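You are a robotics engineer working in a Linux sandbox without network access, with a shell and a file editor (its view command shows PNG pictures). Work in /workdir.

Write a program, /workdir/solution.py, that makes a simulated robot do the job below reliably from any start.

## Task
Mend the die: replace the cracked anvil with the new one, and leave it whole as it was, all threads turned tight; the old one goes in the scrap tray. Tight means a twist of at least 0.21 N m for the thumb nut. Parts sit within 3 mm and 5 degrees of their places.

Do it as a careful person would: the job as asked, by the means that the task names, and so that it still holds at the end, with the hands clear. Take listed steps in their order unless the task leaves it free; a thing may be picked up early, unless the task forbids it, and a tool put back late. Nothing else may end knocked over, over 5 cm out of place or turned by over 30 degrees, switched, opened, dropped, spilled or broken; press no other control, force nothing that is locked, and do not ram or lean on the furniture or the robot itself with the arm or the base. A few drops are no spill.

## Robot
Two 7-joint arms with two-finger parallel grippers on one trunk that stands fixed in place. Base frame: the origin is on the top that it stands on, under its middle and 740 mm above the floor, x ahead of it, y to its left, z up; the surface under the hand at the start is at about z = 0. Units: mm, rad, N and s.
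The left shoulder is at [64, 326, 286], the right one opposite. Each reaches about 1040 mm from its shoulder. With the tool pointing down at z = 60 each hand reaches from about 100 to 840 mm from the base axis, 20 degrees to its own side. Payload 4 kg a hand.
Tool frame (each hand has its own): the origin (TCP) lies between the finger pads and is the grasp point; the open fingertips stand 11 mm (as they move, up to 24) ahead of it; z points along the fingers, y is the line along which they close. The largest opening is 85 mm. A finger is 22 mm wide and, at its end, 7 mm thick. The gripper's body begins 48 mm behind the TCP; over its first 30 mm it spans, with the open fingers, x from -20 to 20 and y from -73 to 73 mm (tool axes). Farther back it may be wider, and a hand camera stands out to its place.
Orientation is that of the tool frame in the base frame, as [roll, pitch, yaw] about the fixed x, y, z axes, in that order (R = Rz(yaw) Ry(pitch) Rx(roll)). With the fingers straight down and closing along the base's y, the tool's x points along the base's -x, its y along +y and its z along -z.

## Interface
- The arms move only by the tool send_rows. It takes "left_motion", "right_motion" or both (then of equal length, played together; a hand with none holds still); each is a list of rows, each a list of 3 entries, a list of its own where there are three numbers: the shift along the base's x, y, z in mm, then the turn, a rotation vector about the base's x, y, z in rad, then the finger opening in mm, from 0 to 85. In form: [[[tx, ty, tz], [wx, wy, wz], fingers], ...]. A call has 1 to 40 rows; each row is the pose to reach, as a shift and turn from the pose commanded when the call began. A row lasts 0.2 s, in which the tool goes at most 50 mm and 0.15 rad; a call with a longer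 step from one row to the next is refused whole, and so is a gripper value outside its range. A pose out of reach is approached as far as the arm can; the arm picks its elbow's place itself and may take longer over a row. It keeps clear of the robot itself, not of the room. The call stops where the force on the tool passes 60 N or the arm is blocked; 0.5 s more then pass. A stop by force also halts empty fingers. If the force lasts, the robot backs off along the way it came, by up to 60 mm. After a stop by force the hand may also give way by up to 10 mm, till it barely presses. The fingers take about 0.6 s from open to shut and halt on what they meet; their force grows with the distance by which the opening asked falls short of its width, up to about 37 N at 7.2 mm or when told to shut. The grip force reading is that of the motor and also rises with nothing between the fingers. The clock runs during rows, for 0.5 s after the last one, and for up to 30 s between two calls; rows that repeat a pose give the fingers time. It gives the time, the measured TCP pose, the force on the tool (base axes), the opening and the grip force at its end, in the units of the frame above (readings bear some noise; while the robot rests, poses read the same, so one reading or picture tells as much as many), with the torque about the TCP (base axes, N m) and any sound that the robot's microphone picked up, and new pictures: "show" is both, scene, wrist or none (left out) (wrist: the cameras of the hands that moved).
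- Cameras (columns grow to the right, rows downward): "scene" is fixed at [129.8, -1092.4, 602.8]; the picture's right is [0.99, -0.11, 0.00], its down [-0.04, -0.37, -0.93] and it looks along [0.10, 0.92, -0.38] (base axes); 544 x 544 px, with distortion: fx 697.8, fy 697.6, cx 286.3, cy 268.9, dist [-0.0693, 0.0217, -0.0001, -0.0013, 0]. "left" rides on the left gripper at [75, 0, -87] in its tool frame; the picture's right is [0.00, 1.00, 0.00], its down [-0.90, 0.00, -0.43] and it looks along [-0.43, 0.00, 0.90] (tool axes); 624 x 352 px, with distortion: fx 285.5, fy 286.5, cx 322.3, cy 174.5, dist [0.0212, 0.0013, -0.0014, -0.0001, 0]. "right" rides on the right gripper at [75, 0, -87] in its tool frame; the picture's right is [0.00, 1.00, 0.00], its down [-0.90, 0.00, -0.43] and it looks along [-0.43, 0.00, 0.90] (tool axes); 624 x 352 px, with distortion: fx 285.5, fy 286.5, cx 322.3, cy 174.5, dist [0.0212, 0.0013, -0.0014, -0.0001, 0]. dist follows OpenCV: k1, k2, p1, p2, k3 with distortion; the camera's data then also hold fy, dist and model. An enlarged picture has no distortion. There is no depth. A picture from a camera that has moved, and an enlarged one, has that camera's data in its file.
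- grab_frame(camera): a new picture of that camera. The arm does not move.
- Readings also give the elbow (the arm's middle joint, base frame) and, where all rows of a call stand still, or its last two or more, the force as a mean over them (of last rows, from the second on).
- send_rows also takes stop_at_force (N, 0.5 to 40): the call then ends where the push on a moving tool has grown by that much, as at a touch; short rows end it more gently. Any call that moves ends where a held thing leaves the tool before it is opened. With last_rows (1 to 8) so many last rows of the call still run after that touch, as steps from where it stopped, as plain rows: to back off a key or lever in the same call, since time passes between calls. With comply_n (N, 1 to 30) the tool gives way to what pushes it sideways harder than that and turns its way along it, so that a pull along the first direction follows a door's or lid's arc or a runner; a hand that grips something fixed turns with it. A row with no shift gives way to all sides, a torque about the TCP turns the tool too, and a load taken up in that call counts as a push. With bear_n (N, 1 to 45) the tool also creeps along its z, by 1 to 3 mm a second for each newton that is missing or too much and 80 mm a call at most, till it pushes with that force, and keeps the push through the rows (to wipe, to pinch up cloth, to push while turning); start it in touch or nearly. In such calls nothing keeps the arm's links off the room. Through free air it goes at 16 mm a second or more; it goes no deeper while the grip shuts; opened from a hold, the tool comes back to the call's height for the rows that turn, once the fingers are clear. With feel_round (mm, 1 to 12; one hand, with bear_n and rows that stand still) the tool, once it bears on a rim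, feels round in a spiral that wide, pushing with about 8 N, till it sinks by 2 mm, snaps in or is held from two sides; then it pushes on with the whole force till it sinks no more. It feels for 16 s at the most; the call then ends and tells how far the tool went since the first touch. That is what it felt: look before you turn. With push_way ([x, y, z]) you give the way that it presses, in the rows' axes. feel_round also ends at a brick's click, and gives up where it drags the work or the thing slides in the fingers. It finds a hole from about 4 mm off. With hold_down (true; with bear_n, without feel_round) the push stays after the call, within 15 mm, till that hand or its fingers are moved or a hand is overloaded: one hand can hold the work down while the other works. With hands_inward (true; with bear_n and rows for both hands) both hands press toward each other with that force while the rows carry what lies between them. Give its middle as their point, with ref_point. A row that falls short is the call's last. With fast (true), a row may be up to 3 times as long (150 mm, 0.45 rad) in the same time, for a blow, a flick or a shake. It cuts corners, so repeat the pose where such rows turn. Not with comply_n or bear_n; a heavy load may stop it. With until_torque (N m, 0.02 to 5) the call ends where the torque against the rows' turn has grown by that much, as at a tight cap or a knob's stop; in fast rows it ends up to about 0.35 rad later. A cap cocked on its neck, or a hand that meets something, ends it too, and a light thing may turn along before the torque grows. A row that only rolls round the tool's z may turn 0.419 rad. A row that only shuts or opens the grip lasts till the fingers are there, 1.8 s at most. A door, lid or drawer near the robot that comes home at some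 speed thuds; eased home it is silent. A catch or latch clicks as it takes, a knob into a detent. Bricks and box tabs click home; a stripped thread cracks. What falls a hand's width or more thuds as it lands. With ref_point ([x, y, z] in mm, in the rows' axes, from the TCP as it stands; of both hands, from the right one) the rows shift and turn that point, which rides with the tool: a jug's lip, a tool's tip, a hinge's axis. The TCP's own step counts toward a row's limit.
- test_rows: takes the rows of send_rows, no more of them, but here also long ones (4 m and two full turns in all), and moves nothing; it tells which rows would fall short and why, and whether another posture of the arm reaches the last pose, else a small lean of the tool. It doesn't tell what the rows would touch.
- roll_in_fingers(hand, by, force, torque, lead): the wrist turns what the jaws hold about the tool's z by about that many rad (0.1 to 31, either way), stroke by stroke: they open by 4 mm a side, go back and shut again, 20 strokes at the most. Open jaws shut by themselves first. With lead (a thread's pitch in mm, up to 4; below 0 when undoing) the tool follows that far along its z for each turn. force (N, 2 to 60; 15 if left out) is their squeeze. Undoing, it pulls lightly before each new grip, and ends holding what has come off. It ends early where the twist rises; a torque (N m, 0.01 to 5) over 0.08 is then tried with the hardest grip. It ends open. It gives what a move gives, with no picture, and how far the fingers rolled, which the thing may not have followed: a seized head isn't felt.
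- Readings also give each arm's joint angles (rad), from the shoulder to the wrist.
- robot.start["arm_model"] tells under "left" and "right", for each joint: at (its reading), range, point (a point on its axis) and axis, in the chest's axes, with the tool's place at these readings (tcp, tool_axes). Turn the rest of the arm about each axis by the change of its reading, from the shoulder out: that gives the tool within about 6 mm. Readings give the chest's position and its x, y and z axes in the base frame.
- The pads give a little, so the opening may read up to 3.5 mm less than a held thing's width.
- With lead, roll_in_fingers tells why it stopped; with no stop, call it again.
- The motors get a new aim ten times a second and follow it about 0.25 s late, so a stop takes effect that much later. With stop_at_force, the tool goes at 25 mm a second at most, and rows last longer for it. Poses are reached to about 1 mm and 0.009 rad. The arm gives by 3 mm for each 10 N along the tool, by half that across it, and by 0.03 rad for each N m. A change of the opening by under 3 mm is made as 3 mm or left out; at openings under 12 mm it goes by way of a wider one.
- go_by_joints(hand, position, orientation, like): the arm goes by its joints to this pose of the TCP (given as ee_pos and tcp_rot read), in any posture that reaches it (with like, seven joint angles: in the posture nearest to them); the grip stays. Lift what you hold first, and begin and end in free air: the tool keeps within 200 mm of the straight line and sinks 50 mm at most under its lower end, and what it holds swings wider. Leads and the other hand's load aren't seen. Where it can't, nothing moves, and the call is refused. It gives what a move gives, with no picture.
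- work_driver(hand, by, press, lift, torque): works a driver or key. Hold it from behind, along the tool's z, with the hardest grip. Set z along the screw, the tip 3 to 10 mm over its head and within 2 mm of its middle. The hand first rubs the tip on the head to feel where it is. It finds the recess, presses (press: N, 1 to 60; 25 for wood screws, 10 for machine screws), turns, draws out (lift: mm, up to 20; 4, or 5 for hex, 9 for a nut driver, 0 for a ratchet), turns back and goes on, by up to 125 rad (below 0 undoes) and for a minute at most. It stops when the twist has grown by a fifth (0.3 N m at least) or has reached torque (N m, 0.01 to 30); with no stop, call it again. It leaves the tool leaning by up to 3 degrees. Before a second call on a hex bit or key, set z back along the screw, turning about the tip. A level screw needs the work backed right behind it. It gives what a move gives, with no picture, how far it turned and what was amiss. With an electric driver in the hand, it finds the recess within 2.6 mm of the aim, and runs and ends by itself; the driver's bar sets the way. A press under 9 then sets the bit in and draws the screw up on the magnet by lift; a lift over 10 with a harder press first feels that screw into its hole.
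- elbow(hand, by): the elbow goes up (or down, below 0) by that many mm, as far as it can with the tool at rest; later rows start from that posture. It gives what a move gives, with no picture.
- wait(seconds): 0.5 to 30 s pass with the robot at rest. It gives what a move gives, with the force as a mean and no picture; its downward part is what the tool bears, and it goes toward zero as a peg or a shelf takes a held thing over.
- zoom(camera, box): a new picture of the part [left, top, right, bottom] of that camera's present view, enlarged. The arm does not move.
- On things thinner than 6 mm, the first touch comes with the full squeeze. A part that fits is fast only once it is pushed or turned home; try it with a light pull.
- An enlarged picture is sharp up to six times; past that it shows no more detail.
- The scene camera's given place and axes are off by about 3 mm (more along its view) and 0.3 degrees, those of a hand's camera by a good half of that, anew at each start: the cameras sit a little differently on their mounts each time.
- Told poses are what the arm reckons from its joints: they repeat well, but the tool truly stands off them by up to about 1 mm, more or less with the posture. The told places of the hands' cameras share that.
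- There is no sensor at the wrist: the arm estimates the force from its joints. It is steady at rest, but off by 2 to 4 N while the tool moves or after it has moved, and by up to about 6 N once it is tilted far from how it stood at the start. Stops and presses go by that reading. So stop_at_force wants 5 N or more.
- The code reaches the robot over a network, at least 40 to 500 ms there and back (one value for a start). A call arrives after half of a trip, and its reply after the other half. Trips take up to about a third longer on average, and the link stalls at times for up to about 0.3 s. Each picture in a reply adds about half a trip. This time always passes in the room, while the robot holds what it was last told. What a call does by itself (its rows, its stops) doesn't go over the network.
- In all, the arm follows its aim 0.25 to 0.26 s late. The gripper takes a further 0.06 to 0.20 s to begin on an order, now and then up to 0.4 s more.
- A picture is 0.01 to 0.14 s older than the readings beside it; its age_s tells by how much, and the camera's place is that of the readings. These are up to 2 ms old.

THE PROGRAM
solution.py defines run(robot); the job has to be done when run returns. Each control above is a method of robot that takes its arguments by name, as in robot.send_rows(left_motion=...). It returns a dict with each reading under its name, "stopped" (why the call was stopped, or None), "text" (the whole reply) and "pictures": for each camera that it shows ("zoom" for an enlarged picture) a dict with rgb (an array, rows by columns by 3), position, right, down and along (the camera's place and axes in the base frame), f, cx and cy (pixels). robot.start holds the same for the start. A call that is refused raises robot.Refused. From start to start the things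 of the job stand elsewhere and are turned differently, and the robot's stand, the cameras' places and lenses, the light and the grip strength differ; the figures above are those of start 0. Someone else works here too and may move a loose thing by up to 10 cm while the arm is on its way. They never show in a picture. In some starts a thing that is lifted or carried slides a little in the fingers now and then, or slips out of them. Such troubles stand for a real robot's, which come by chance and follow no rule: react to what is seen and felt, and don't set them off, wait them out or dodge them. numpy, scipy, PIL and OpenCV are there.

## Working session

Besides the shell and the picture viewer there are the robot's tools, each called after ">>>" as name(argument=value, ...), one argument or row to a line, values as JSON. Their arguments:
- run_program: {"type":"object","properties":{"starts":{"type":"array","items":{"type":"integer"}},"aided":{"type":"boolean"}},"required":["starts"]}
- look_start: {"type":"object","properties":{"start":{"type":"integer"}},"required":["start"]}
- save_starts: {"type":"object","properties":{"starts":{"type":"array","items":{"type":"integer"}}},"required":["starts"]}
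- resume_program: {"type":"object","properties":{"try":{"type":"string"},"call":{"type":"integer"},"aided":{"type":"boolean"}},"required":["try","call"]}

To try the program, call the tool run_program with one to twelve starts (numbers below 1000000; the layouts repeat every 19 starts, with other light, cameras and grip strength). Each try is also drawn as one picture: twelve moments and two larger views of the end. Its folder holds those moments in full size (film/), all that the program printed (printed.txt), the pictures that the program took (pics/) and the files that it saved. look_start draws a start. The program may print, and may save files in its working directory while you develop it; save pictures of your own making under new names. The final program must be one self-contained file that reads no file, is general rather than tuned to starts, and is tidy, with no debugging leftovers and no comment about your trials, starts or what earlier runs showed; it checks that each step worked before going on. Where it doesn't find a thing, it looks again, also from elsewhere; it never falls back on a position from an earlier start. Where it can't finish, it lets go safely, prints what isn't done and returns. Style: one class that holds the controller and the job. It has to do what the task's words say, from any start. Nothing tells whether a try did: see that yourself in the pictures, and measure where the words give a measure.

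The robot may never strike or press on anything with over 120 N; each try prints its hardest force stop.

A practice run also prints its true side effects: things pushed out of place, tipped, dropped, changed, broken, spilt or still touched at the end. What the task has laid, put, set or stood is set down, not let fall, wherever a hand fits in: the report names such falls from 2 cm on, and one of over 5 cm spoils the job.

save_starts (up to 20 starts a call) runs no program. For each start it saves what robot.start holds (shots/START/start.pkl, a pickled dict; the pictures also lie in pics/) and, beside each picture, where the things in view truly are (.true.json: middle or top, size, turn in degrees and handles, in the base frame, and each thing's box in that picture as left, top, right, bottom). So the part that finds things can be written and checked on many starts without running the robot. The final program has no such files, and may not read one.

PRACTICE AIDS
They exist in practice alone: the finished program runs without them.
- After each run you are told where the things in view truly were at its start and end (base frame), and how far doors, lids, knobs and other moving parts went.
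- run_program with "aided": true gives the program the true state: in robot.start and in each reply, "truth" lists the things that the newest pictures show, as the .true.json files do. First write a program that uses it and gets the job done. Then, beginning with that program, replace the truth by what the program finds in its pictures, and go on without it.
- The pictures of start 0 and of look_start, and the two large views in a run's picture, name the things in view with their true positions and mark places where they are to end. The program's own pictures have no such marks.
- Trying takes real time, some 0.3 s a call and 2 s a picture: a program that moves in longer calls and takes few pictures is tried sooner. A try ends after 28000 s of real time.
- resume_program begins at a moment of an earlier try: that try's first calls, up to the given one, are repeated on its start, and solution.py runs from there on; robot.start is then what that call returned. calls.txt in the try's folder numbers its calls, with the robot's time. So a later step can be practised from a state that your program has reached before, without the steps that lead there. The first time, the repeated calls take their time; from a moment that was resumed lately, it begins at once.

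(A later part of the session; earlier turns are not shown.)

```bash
    d = Dev(spy); d.rng = random.Random(str(robot.start["left_ee_pos"]) + str(robot.start["pictures"].get("scene", {}).get("f") if robot.start.get("pictures") else 0) + str(CFG.get("seed", 0)))
    if st:
        for key in FIELDS: setattr(d, key, st[key])
        d.clutter = d.clutter.astype(np.float32); d.skip = k
        for t, v in zip(d.things, st["things"]): vars(t).update(v)
    try: d.mend()
    except Exception: log(traceback.format_exc()); builtins.print(traceback.format_exc()[-300:])
    log("END", spy.t, spy.n, f"cpu {time.process_time():.0f}")
E
echo '{}' > dev/cfg.json
cat > dev/build.sh <<'E'
#!/bin/bash
# build.sh dev|final ['{cfg json}']
cd /workdir/src
echo "${2:-{\}}" > ../dev/cfg.json
if [ "$1" = final ]; then cat a_geom.py b_vision.py c_arm.py d_class.py > ../solution.py
else cat a_geom.py b_vision.py c_arm.py d_class.py z_dev.py | sed "s|^CFG = json.load.*|CFG = json.loads('''$(cat ../dev/cfg.json)''')|" > ../solution.py; fi
python -m py_compile ../solution.py && wc -l ../solution.py
E
dev/build.sh dev; grep -n "^CFG" solution.py; cat dev/ov.py | head -20
```

```text
1628 ../solution.py
1503:CFG = json.loads('''{}''')
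import sys,pickle,time
exec(open('/workdir/src/a_geom.py').read()+open('/workdir/src/b_vision.py').read())
from sv import load
def mk(p):
    c=np.eye(4); c[:3,:3]=np.c_[p['right'],p['down'],p['along']]; c[:3,3]=p['position']
    return SimpleNamespace(rgb=p['rgb'],camera=c,f=p['f'],centre=np.array([p['cx'],p['cy']]))
def outl(im,m,col):
    cs,_=cv2.findContours(m.astype(np.uint8),cv2.RETR_LIST,cv2.CHAIN_APPROX_NONE); cv2.drawContours(im,cs,-1,col,1)
def sheet(ims,cols,out='/tmp/a.png'):
    ims=[cv2.copyMakeBorder(i[:352,:624],0,max(0,352-i.shape[0]),0,max(0,624-i.shape[1]),0) for i in ims]
    while len(ims)%cols: ims.append(ims[0]*0)
    cv2.imwrite(out,np.vstack([np.hstack(ims[k:k+cols]) for k in range(0,len(ims),cols)])[...,::-1])
if __name__=='__main__':
    ims=[]
    for l,k in((0,0),(0,1),(0,2),(13,0),(13,1),(3,3),(1,0),(1,3)):
        d=load(l); p=d['views'][k]; v=mk(p); T={t['name']:t for t in d['truth'] if 'centre' in t}; im=v.rgb.copy()
        tool=pose_at(*p['pos'],p['rot'][2],p['rot'][1],p['rot'][0])
        outl(im,silhouette(v,hand_shape(85).solids[:4],tool),(255,0,255))
        for s in ROBOT_BODY.solids: outl(im,silhouette(v,[s],np.eye(4)),(0,255,255))
        for n,s in(('die leaflet',LEAFLET),('scrap tray',TRAY)):
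```

```bash
cd /workdir; ls; ls dev src runs; wc -l src/*.py
```

```text
__pycache__
dev
pics
runs
shots
solution.py
src
start0
dev:
base.py
build.sh
cfg.json
col.py
e.py
ed.py
lg.sh
lib.py
m1.py
meas.py
mont.py
ms.py
old
ov.py
pk.py
rad.py
sv.py
t1.py
t2.py
t3.py

runs:
002_start1
003_start1
004_start1
005_start1
006_start1
007_start1
008_start1
009_start0
009_start13
009_start2
010_start20
010_start22
010_start23
010_start24
010_start25
010_start26
010_start27
010_start28
011_start29
011_start30
011_start31
011_start33
011_start34
011_start35
011_start36
011_start37
012_start1
013_start1
014_start1
015_start1
016_start11
016_start12
016_start6
016_start7
016_start8
016_start9
017_start11

src:
a_geom.py
b_vision.py
c_arm.py
d_class.py
z_dev.py
  258 src/a_geom.py
  205 src/b_vision.py
   96 src/c_arm.py
  939 src/d_class.py
  130 src/z_dev.py
 1628 total
```

```bash
cd /workdir; cat src/a_geom.py src/b_vision.py src/c_arm.py
```

```text
"""Mend the lead-forming die: swap the cracked anvil for the new one and rebuild the die.

Lengths are in mm, angles in rad, forces in N.  A pose is a 4 x 4 matrix in the base frame;
a part's own frame lies in the middle of its underside, with x along its long side.
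"""
import contextlib
import itertools
from functools import lru_cache
from types import SimpleNamespace

import cv2
import numpy as np
from scipy.ndimage import maximum_filter1d
from scipy.spatial import ConvexHull
from scipy.spatial.transform import Rotation

PI = np.pi
UP = np.array([0.0, 0.0, 1.0])


# ---------------------------------------------------------------- poses

def wrap(angle):
    return (angle + PI) % (2 * PI) - PI


def pose_at(x=0.0, y=0.0, z=0.0, yaw=0.0, pitch=0.0, roll=0.0):
    pose = np.eye(4)
    pose[:3, :3] = Rotation.from_euler("xyz", [roll, pitch, yaw]).as_matrix()
    pose[:3, 3] = x, y, z
    return pose


def yaw_of(pose):
    return np.arctan2(pose[1, 0], pose[0, 0])


def pitch_of(pose):
    return -np.arcsin(np.clip(pose[2, 0], -1, 1))


def tilt_of(pose):
    return np.arccos(np.clip(pose[2, 2], -1, 1))


def shifted(pose, offset):
    pose = pose.copy()
    pose[:3, 3] += offset
    return pose


def nudged(pose, step, axes=np.eye(3)):
    """The pose shifted by step[:3] and turned about its own origin by step[3:], in these axes."""
    pose = shifted(pose, axes @ step[:3])
    pose[:3, :3] = Rotation.from_rotvec(axes @ step[3:]).as_matrix() @ pose[:3, :3]
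    return pose


def apply(pose, points):
    return np.asarray(points, float) @ pose[:3, :3].T + pose[:3, 3]


def apart(a, b):
    """Level distance between two poses."""
    return float(np.linalg.norm(a[:2, 3] - b[:2, 3]))


# ---------------------------------------------------------------- shapes

def rect(half_x, half_y, x=0.0, y=0.0):
    return np.array([[1, 1], [-1, 1], [-1, -1], [1, -1]]) * [half_x, half_y] + [x, y]


def ring(radius, x=0.0, y=0.0, corners=32):
    angles = np.arange(corners) * 2 * PI / corners
    return np.c_[x + radius * np.cos(angles), y + radius * np.sin(angles)]


def level(outline, z):
    return np.c_[outline, np.full(len(outline), z)]


def prism(outline, bottom, top):
    return np.r_[level(outline, bottom), level(outline, top)]


def skin(corners, step):
    """Points about a step apart all over the convex hull of the corners."""
    points = []
    for a, b, c in corners[ConvexHull(corners).simplices]:
        n = int(max(np.linalg.norm(b - a), np.linalg.norm(c - a), np.linalg.norm(c - b)) / step) + 1
        i, j = np.tril_indices(n + 1)
        points.append(a + np.outer(i - j, b - a) / n + np.outer(j, c - a) / n)
    points = np.concatenate(points)
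    return points[np.unique(np.round(points * 2 / step), axis=0, return_index=True)[1]]


def trace(rim):
    """Points along a closed rim or a single edge, and the direction at each."""
    points, ways = [], []
    for a, b in zip(rim, rim[1:] if len(rim) == 2 else np.roll(rim, -1, axis=0)):
        length = np.linalg.norm(b - a)
        n = int(length ** 0.65) if len(rim) <= 4 else 1
        points.append(a + np.outer((np.arange(n) + 0.5) / n, b - a))
        ways.append(np.tile((b - a) / length, (n, 1)))
    return np.concatenate(points), np.concatenate(ways)


def shape(solids, rims=(), colour=None):
    """A rigid thing as convex solids, with the sharp rims that show on it."""
    points, ways = map(np.concatenate, zip(*map(trace, rims))) if rims else (None, None)
    corners = np.concatenate(solids)
    return SimpleNamespace(
        solids=solids, planes=[ConvexHull(solid).equations for solid in solids], colour=colour,
        cloud=np.concatenate([skin(solid, 4.0) for solid in solids]), corners=corners,
        middle=(corners.min(0) + corners.max(0)) / 2, height=corners[:, 2].max(),
        rim_points=points, rim_ways=ways, round=False)


def fingertips(gap):
    """How far the fingertips stand ahead of the TCP at this opening."""
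    return np.sqrt(57.15 ** 2 - (gap / 2 - 6.2) ** 2) - 33.15


def holds_of(form, waist, depths, widths):
    """The ways to grip a shape, each with the tool's pose in the shape's frame.

    The fingers close across it, along it or over its top and bottom, for each of these three widths
    that is given, and their tips reach past the point at the waist's height by one of the depths.
    """
    jaws = [(0, pose_at(z=waist, yaw=spin)) for spin in (np.arange(6) * PI / 6 if form.round else [0])]
    jaws += [(1, pose_at(z=waist, yaw=PI / 2)), (2, pose_at(*form.middle, roll=PI / 2))]
    holds = []
    for (kind, frame), swing, flip in itertools.product(jaws, np.arange(-17, 19) * PI / 18, (0, PI)):
        approach = frame @ pose_at(pitch=swing, roll=PI) @ pose_at(yaw=flip)
        for depth in depths if widths[kind] else ():
            tool = shifted(approach, (depth - fingertips(widths[kind])) * approach[:3, 2])
            x, _, z = apply(np.linalg.inv(tool), form.cloud[::7]).T
            if not np.any((z < -44) & (abs(x) < 26) | (z < -66)):
                holds.append(SimpleNamespace(tool=tool, width=widths[kind], square=swing == 0 and kind < 2,
                                             cost=0.15 * (depths[0] - depth) + 0.6 * kind))
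    return holds


def part_shape(solids, rims, colour, grip, lies, rests, is_round=False, reversible=False):
    """The shape of a part that is handled.

    lies are the (pitch, roll) pairs in which it may be found after a fall, and rests the tilts
    at which it may be stood on the bench while it is turned upright again.
    """
    form = shape(solids, rims, colour)
    form.round, form.reversible, form.rests = is_round, reversible, (0, *rests)
    form.attitudes = [pose_at(pitch=pitch, roll=roll) for pitch, roll in ((0, 0), *lies)]
    form.holds = holds_of(form, **grip)
    return form


def anvil_shape(colour):
    base = prism(rect(23, 17), 0.5, 18)
    return part_shape(
        [prism(rect(23, 17), 0, 18), np.r_[prism(rect(15, 11), 18, 25.5), level(rect(13.5, 9.5), 27)]],
        [base[:4], base[4:], *(base[k::4] for k in range(4)), level(rect(15, 11), 25.5), level(rect(13.5, 9.5), 27)],
        colour, dict(waist=9, depths=(5, 2, -1, -3), widths=(34, 46, None)),
        lies=((PI / 2, 0), (0, PI / 2), (PI, 0)), rests=(PI / 2, PI))


PILLARS = (-62.0, 62.0)
STUD_TOP = 101.0
POCKET_RIM = 24.0
TRAY_FLOOR = 4.0
THREAD_PITCH = 1.25
THREAD_LENGTH = 7.5
NUT_WIDTH = 29.5

SHOE = shape(
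    [prism(rect(90, 48), 0, POCKET_RIM)]
    + [prism(ring(6, x, corners=12), POCKET_RIM, 80) for x in PILLARS]
    + [prism(ring(4, x, corners=12), 80, STUD_TOP) for x in PILLARS],
    [level(rect(90, 48), POCKET_RIM), level(rect(23.65, 17.65), POCKET_RIM)]
    + [level(ring(3, x, corners=16), STUD_TOP) for x in PILLARS], "steel")
NEW_ANVIL = anvil_shape("steel")
OLD_ANVIL = anvil_shape("brown")
STRIPPER = part_shape(
    [prism(rect(78, 25), 0, 6)],
    [level(rect(78, 25), 6), level(rect(16.2, 12.2), 6)] + [level(ring(6.7, x), 6) for x in PILLARS],
    "yellow", dict(waist=3, depths=(8, 2.3), widths=(50, None, 6)),
    lies=((0.3, 0), (0, 0.5), (0, 1.1)), rests=(0.75,), reversible=True)
SPRING = part_shape(
    [prism(ring(11, corners=16), 0, 32)], [level(ring(10.6), 32), level(ring(6.8), 32), level(ring(11), 0)],
    "blue", dict(waist=16, depths=(4, 1, -2), widths=(22, None, 32)),
    lies=((PI / 2, 0),), rests=(PI / 2,), is_round=True, reversible=True)
PUNCH = part_shape(
    [prism(rect(78, 25), 16, 30), prism(rect(15, 11), 0, 16)],
    [level(rect(78, 25), 30)] + [level(ring(6.7, x), 30) for x in PILLARS],
    "red", dict(waist=23, depths=(10, 5, 1, -2), widths=(50, None, None)),
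    lies=((0.25, 0), (0, 0.85), (0, PI / 2), (PI / 2, 0), (PI, 0)), rests=(PI / 2, PI))
NUT = part_shape(
    [prism(ring(15, corners=16), 5, 16), prism(ring(9, corners=16), 0, 5)],
    [level(ring(14.55), 16), level(ring(4.3), 16), level(ring(14.55), 5), level(ring(8.7), 0), level(ring(4.3), 0)],
    "black", dict(waist=10.5, depths=(7.3, 4, 1), widths=(NUT_WIDTH, None, 16)),
    lies=((PI / 2, 0), (PI, 0)), rests=(PI / 2, PI), is_round=True)
TRAY = shape(
    [prism(rect(62, 52), 0, TRAY_FLOOR)]
    + [prism(rect(1.5, 53, x=x), 0, 28) for x in (-63.5, 63.5)]
    + [prism(rect(63, 1.5, y=y), 0, 28) for y in (-53.5, 53.5)], colour="red")
LEAFLET = shape(
    [np.r_[level(rect(210, 2, y=-95), 0), level(rect(210, 2, y=46), 265)],
     prism(rect(210, 96), 0, 3),
     np.r_[level(rect(130, 95), 0), level(rect(130, 2, y=10), 205)]], colour="paper")

SHOULDERS = {"left": np.array([60.0, 330.0, 286.0]), "right": np.array([60.0, -330.0, 286.0])}
SIDES = {"left": -1, "right": 1}
CAMERA_IN_TOOL = pose_at(75, 0, -87, 0, -0.445) @ pose_at(yaw=PI / 2)
UPPER_ARM, FOREARM, WRIST_TO_TCP = 420.8, 314.4, 309.5
ROBOT_BODY = shape(
    [prism(ring(44, corners=12), 0, 105), prism(rect(90, 28, x=-25), 95, 130),
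     np.r_[level(ring(18, corners=8), 120), level(ring(18, x=-150, corners=8), 620)]]
    + [prism(ring(50, *at[:2], corners=12), 0, 340) for at in SHOULDERS.values()])


@lru_cache(maxsize=None)
def hand_shape(gap):
    """The fingers (first four solids), the gripper's body and what rides on it, in the tool frame."""
    tip, pad = fingertips(gap), gap / 2
    solids = []
    for side in (-1, 1):
        def slab(half_x, inner, outer, z):
            return level(rect(half_x, (outer - inner) / 2, y=side * (outer + inner) / 2), z)
        solids += [np.r_[slab(11, pad, pad + 7, tip), slab(11, pad, pad + 12, tip - 38)],
                   np.r_[slab(13, pad + 2, pad + 14, tip - 36), slab(19, pad + 1, pad + 27, tip - 53),
                         slab(20, 8, max(pad + 31, 62), -78)]]
    solids += [prism(rect(20, 40), -78, -48), prism(ring(46, corners=12), -WRIST_TO_TCP - 45, -78),
               prism(rect(28, 22, x=64), -108, -72), prism(rect(12, 25, x=-50), -112, -68),
               prism(rect(30, 48, x=55), -175, -135)]
    steps = [5.0, 8.0] * 2 + [12.0] * 5
    return SimpleNamespace(solids=solids, corners=np.concatenate(solids),
                           cloud=np.concatenate([skin(solid, step) for solid, step in zip(solids, steps)]))


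def standing(form, attitude):
    """The attitude, shifted so that the shape stands on z = 0 with its middle over the origin."""
    return shifted(attitude, -np.r_[apply(attitude, form.middle)[:2], apply(attitude, form.corners)[:, 2].min()])


def tidied(form, pose):
    """The same lie of a shape, told as near to upright as its symmetry allows and snapped to the bench."""
    middle = apply(pose, form.middle)
    if form.reversible and pose[2, 2] < 0:
        pose = pose @ pose_at(roll=PI)
    if tilt_of(pose) < 0.05:
        turn = pose_at(yaw=yaw_of(pose))
    elif form.round:
        turn = pose_at(yaw=np.arctan2(pose[1, 2], pose[0, 2]), pitch=tilt_of(pose))
    else:
        turn = shifted(pose, -pose[:3, 3])
    pose = pose_at(*middle) @ turn @ pose_at(*-form.middle)
    lowest = apply(pose, form.corners)[:, 2].min()
    return shifted(pose, -lowest * UP) if lowest < 2.5 else pose


# ---------------------------------------------------------------- pictures

def as_view(picture):
    camera = np.eye(4)
    camera[:3] = np.array([picture[key] for key in ("right", "down", "along", "position")]).T
    return SimpleNamespace(rgb=picture["rgb"], camera=camera, f=picture["f"],
                           centre=np.array([picture["cx"], picture["cy"]]))


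def project(view, points, camera=None):
    camera = view.camera if camera is None else camera
    seen = (points - camera[:3, 3]) @ camera[:3, :3]
    return view.centre + view.f * seen[..., :2] / np.maximum(seen[..., 2:], 1.0)


def unproject(view, pixel, z):
    ray = view.camera[:3, :3] @ np.r_[(np.asarray(pixel) - view.centre) / view.f, 1.0]
    return view.camera[:3, 3] + ray * (z - view.camera[2, 3]) / min(ray[2], -1e-3)


def pixels_per_mm(view, point):
    return view.f / max((point - view.camera[:3, 3]) @ view.camera[:3, 2], 30.0)


def sample(image, places, outside=0):
    """The image's values nearest to these (column, row) places."""
    col, row = np.moveaxis(np.rint(places).astype(int), -1, 0)
    height, width = image.shape[:2]
    values = image[row.clip(0, height - 1), col.clip(0, width - 1)]
    values[(col < 0) | (col >= width) | (row < 0) | (row >= height)] = outside
    return values


def disc(radius):
    return cv2.getStructuringElement(cv2.MORPH_ELLIPSE, (2 * int(radius) + 1,) * 2)


def grown(mask, by):
    return cv2.dilate(mask.astype(np.uint8), disc(by)) > 0


def opened(mask):
    return cv2.morphologyEx(mask.astype(np.uint8), cv2.MORPH_OPEN, np.ones((3, 3), np.uint8)) > 0


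def silhouette(view, solids, pose):
    mask = np.zeros(view.rgb.shape[:2], np.uint8)
    for solid in solids:
        pixels = project(view, apply(pose, solid)).clip(-20000, 20000)
        cv2.fillConvexPoly(mask, cv2.convexHull(np.int32(pixels * 8)), 1, shift=3)
    return mask.view(bool)


def colour_masks(rgb):
    """Sorts the pixels by hue, and the greys by their brightness against the green bench."""
    red, green, blue = np.moveaxis(cv2.GaussianBlur(rgb.astype(np.float32), (0, 0), 0.8) + 2, -1, 0)
    bench = (red < 0.87 * green) & (blue < 0.9 * green)
    shade = np.maximum(red, green) / (np.median(green[bench]) if bench.any() else 100.0)
    grey = ~bench & (red < 1.3 * green) & (blue < 1.12 * green)
    over_bench = np.zeros(bench.shape, np.uint8)
    if opened(bench).any():
        cv2.fillConvexPoly(over_bench, cv2.convexHull(cv2.findNonZero(opened(bench).view(np.uint8))), 1)
    return {"bench": bench, "floor": over_bench == 0, "paper": ~bench, "shade": shade,
            "red": (red > 2.3 * green) & (shade > 0.6),
            "yellow": (red > 1.15 * green) & (red < 1.9 * green) & (blue < 0.4 * green) & (shade > 0.8),
            "brown": (red > 1.25 * green) & (red < 2.4 * green) & (shade < 1.4),
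            "blue": (blue > 1.12 * green) & (blue > 1.3 * red),
            "black": grey & (shade < 0.72), "steel": grey & (shade >= 0.72)}


def climb(score, start, steps):
    """Pattern search for the highest score, halving the steps each round."""
    best, value = np.array(start, float), score(start)
    for size in 0.5 ** np.arange(5):
        for _ in range(25):
            trials = [best + sign * size * step for step in np.diag(steps) if step.any() for sign in (-1, 1)]
            values = [score(trial) for trial in trials]
            if max(values) <= value:
                break
            best, value = trials[int(np.argmax(values))], max(values)
    return best


def silhouette_fit(views, evidence, form, pose):
    """From 0 to 1, how well a shape in this pose fills a patch of its colour, no more and no less."""
    hits, misses, shown = 0, 1, 0.0
    for view, weights in zip(views, evidence):
        inside = silhouette(view, form.solids, pose)
        around = grown(inside, min(25, 2 + 0.2 * np.sqrt(inside.sum()))) & ~inside
        counted = weights[inside & (weights != 0)]
        hits += np.count_nonzero(counted == 1)
        misses += np.sum(1 - counted) / 2 + np.count_nonzero(weights[around] == 1)
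        whole = cv2.contourArea(cv2.convexHull(np.float32(project(view, apply(pose, form.corners)))))
        shown += len(counted) / max(whole, 1.0)
    return hits / (hits + misses) * min(1.0, shown / (0.3 * min(len(views), 4)))


def match_silhouette(views, evidence, form, attitudes, heights):
    """Poses in which the shape covers blobs of its colour, as (fit, pose) pairs.

    It is tried standing in each attitude at each height; with several attitudes it may also end askew.
    """
    stride = np.ptp(form.corners, axis=0).max() / 8

    def placed(at, attitude):
        return nudged(pose_at(*at[:4]), np.r_[0, 0, 0, at[4:], 0]) @ attitude @ pose_at(*-form.middle)

    def gain(at, attitude):
        pose = placed(at, attitude)
        return sum(weights[silhouette(view, form.solids, pose)].sum() for view, weights in zip(views, evidence))

    def refined(at, attitude, steps):
        at = climb(lambda trial: gain(trial, attitude), at, steps)
        return gain(at, attitude), at, attitude

    found = []
    for view, weights in zip(views, evidence):
        _, _, stats, middles = cv2.connectedComponentsWithStats(opened(weights == 1).view(np.uint8))
        for area, middle in zip(stats[1:, cv2.CC_STAT_AREA], middles[1:]):
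            expected = silhouette(view, form.solids, pose_at(*unproject(view, middle, heights[0]))).sum()
            if not 0.12 * expected < area < 4 * expected or any(
                    fit > 0.6 and sample(silhouette(view, form.solids, pose), middle[None]) for fit, pose in found):
                continue
            trials = []
            for attitude in attitudes:
                rise = apply(standing(form, attitude), form.middle)[2]
                start = max((np.r_[unproject(view, middle, height + rise), yaw, 0, 0] for height in heights
                             for yaw in np.arange(12) * PI / 6), key=lambda at: gain(at, attitude))
                trials += [refined(start + (0, 0, 0, turn, 0, 0), attitude, [stride, stride, 0, 0.2, 0, 0])
                           for turn in np.arange(4) * PI / 2 if gain(start, attitude) > 0]
            if len(attitudes) > 1:
                trials.sort(key=lambda trial: -trial[0])
                trials += [refined(*trial[1:], [stride / 2] * 3 + [0.15] * 3) for trial in trials[:5]]
            poses = [placed(*trial[1:]) for trial in trials]
            found += [(silhouette_fit(views, evidence, form, pose), pose) for pose in poses]
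    return found


def blocked(points, eye, form, pose):
    """Which points a shape in this pose hides from the eye."""
    inverse = np.linalg.inv(pose)
    start, end = apply(inverse, points), apply(inverse, eye)
    hidden = np.zeros(len(points), bool)
    for planes in form.planes:
        near = start @ planes[:, :3].T + planes[:, 3] + 0.05
        far = planes[:, :3] @ end + planes[:, 3] + 0.05
        cross = near / np.where(near == far, 1e-9, near - far)
        enter = np.where(near > 0, np.where(far > 0, 2.0, cross), 0.0).max(1)
        leave = np.where(far > 0, cross, 1.0).min(1)
        hidden |= enter < leave
    return hidden


def edge_offsets(view, pixels, normals, reach):
    """Along each normal, the offset of the likeliest edge within reach, and whether there is one."""
    steps = np.arange(-reach - 2, reach + 2.01, 0.5)
    along = normals[:, ::-1] * [-1, 1]
    profile = np.mean([
        cv2.remap(view.fine, np.float32((pixels + k * along)[:, None] + steps[:, None] * normals[:, None]),
                  None, cv2.INTER_LINEAR, borderMode=cv2.BORDER_REPLICATE) for k in (-1.5, 0, 1.5)], axis=0)
    slope = np.linalg.norm(profile[:, 4:] - profile[:, :-4], axis=2) / 2
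    steps = steps[3:-3]
    before, here, after = slope[:, :-2], slope[:, 1:-1], slope[:, 2:]
    peak = (here >= before) & (here >= after) & (here > 3.0)
    merit = np.sqrt(here) * np.exp(-(steps / reach) ** 2) * peak
    best = np.arange(len(pixels)), merit.argmax(1)
    curve = np.minimum(before[best] - 2 * here[best] + after[best], -1e-6)
    return steps[best[1]] + (0.25 * (before[best] - after[best]) / curve).clip(-0.25, 0.25), peak[best]


def match_edges(views, rims, frame, spread, start):
    """Fits a rigid body's rims to the edges in the views.

    rims holds, for each view, the points and directions that show in it.  The twelve unknowns are
    the body's shift and turn in the given frame, then the camera's in its own axes; spread gives
    the likely size of each, or 0 to fix it.  Returns them and the share of points on an edge.
    """
    def image(view, points, state):
        motion = nudged(frame, state[:6], frame[:3, :3]) @ np.linalg.inv(frame)
        return project(view, apply(motion, points), nudged(view.camera, state[6:], view.camera[:3, :3]))

    state, free = np.array(start, float), np.flatnonzero(spread)
    prior = 1 / np.asarray(spread, float)[free] ** 2
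    scale = pixels_per_mm(views[0], frame[:3, 3])
    for reach in np.geomspace(max(4.0, 3.0 * scale), 2.5, 5):
        slopes, offsets = [], []
        for view, (points, ways) in zip(views, rims):
            pixels = image(view, points, state)
            normals = (image(view, points + 0.1 * ways, state) - pixels)[:, ::-1] * [-1, 1]
            normals /= np.linalg.norm(normals, axis=1, keepdims=True)
            offset, found = edge_offsets(view, pixels, normals, reach)
            moves = [image(view, points, state + 1e-4 * np.eye(12)[k]) - pixels for k in free]
            slopes.append((np.array(moves) * normals).sum(2).T[found] / 1e-4)
            offsets.append(offset[found])
        slopes, offsets = np.concatenate(slopes), np.concatenate(offsets)
        change = np.zeros(len(free))
        for _ in range(8):
            weights = 0.5 / (1 + ((offsets - slopes @ change) / (reach / 4)) ** 2)
            change = np.linalg.solve((slopes.T * weights) @ slopes + np.diag(prior),
                                     (slopes.T * weights) @ offsets - prior * state[free])
        state[free] += change
    on_edge = np.abs(offsets - slopes @ change) < max(1.0, 0.2 * scale)
    return state, on_edge.sum() / sum(len(points) for points, _ in rims)


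# ---------------------------------------------------------------- arms and the map of the bench

TWIST_LIMIT = 2.8
STROKE_LIMIT = 2.6
LEAN_LIMIT = 0.92
CELL = 2.0
MAP_CORNER = np.array([-400.0, -1000.0])
MAP_PLACES = np.stack(np.meshgrid(np.arange(900), np.arange(1000)), axis=-1) * CELL + MAP_CORNER


def cells(points):
    return (points[..., :2] - MAP_CORNER) / CELL


def on_map(view, mask, height):
    """Which places of the map, at this height, lie in the masked part of the view."""
    corners = np.float32([[0, 0], [0, 300], [600, 300], [600, 0]])
    places = np.float32([cells(unproject(view, corner, height)) for corner in corners])
    warp = cv2.getPerspectiveTransform(corners, places)
    return cv2.warpPerspective(mask.view(np.uint8), warp, MAP_PLACES.shape[1::-1], flags=cv2.INTER_NEAREST) > 0


def polar(hand, tool):
    """A tool pose as seen from the shoulder: bearing, distance, twist from the bearing, pitch and roll."""
    x, y = tool[:2, 3] - SHOULDERS[hand][:2]
    bearing = np.arctan2(y, x)
    roll = np.arctan2(-tool[2, 1], -tool[2, 2])
    return np.array([bearing, np.hypot(x, y), wrap(yaw_of(tool) - bearing), pitch_of(tool), roll])


def from_polar(hand, bearing, distance, twist, pitch=0.0, roll=0.0):
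    x, y = SHOULDERS[hand][:2] + distance * np.array([np.cos(bearing), np.sin(bearing)])
    return pose_at(x, y, 0, bearing + twist, pitch, PI + roll)


def lean_of(tool):
    return PI - tilt_of(tool)


def effort(hand, tool, rise=0.0):
    """How awkward a tool pose, and that much over it, is for the arm; infinite where it is out of reach."""
    span = tool[:3, 3] - WRIST_TO_TCP * tool[:3, 2] - SHOULDERS[hand]
    stretch = np.linalg.norm(span)
    bearing, _, twist, _, _ = polar(hand, tool)
    if not 262 < stretch < 726 or abs(twist) > TWIST_LIMIT or abs(bearing) > 2.6:
        return np.inf
    at_wrist = np.arccos((FOREARM ** 2 + stretch ** 2 - UPPER_ARM ** 2) / (2 * FOREARM * stretch))
    slope = np.arcsin(span[2] / stretch) - at_wrist
    forearm = np.r_[np.cos(slope) * span[:2] / np.linalg.norm(span[:2]), np.sin(slope)]
    if forearm @ tool[:3, 2] < np.cos(2.0):
        return np.inf
    cost = (max(0, stretch - 620) + max(0, 340 - stretch)) / 50 + 5 * lean_of(tool) + 0.1 * abs(twist)
    return max(cost, effort(hand, shifted(tool, rise * UP))) if rise else cost


def resting(form, grip, width):
    """The attitude nearest to upright in which a shape that is held thus can be stood on the bench."""
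    tool = np.linalg.inv(grip)
    axis = np.cross(UP, tool[:3, 2])
    for tilt in form.rests:
        turn = tilt * axis / max(np.linalg.norm(axis), 1e-9)
        attitude = standing(form, nudged(np.eye(4), np.r_[0, 0, 0, turn]))
        lowest = min(apply(attitude @ tool, hand_shape(gap).corners)[:, 2].min() for gap in (width, width + 10))
        if lean_of(attitude @ tool) < LEAN_LIMIT and lowest > 0:
            return attitude
    return None


def taut(heights):
    """The heights of a string pulled tight over these."""
    held = []
    for k, height in enumerate(heights):
        while len(held) > 1 and ((heights[held[-1]] - heights[held[-2]]) * (k - held[-2])
                                 <= (height - heights[held[-2]]) * (held[-1] - held[-2])):
            held.pop()
        held.append(k)
    return np.interp(range(len(heights)), held, heights[held])


def between(a, b):
    """The shift and turn, in base axes, that lead from one pose to another."""
    return np.r_[b[:3, 3] - a[:3, 3], Rotation.from_matrix(b[:3, :3] @ a[:3, :3].T).as_rotvec()]


def as_rows(start, poses, opening):
    """Rows for the robot that lead through the poses, with the turn carried on past half a circle."""
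    rows, last = [], np.zeros(3)
    for pose in poses:
        step = between(start, pose)
        turn = step[3:]
        other_way = turn * (1 - 2 * PI / max(np.linalg.norm(turn), 1e-9))
        last = min(turn, other_way, key=lambda way: np.linalg.norm(way - last)) if last @ last > 4 else turn
        rows.append([step[:3].tolist(), last.tolist(), float(opening)])
    return rows
```

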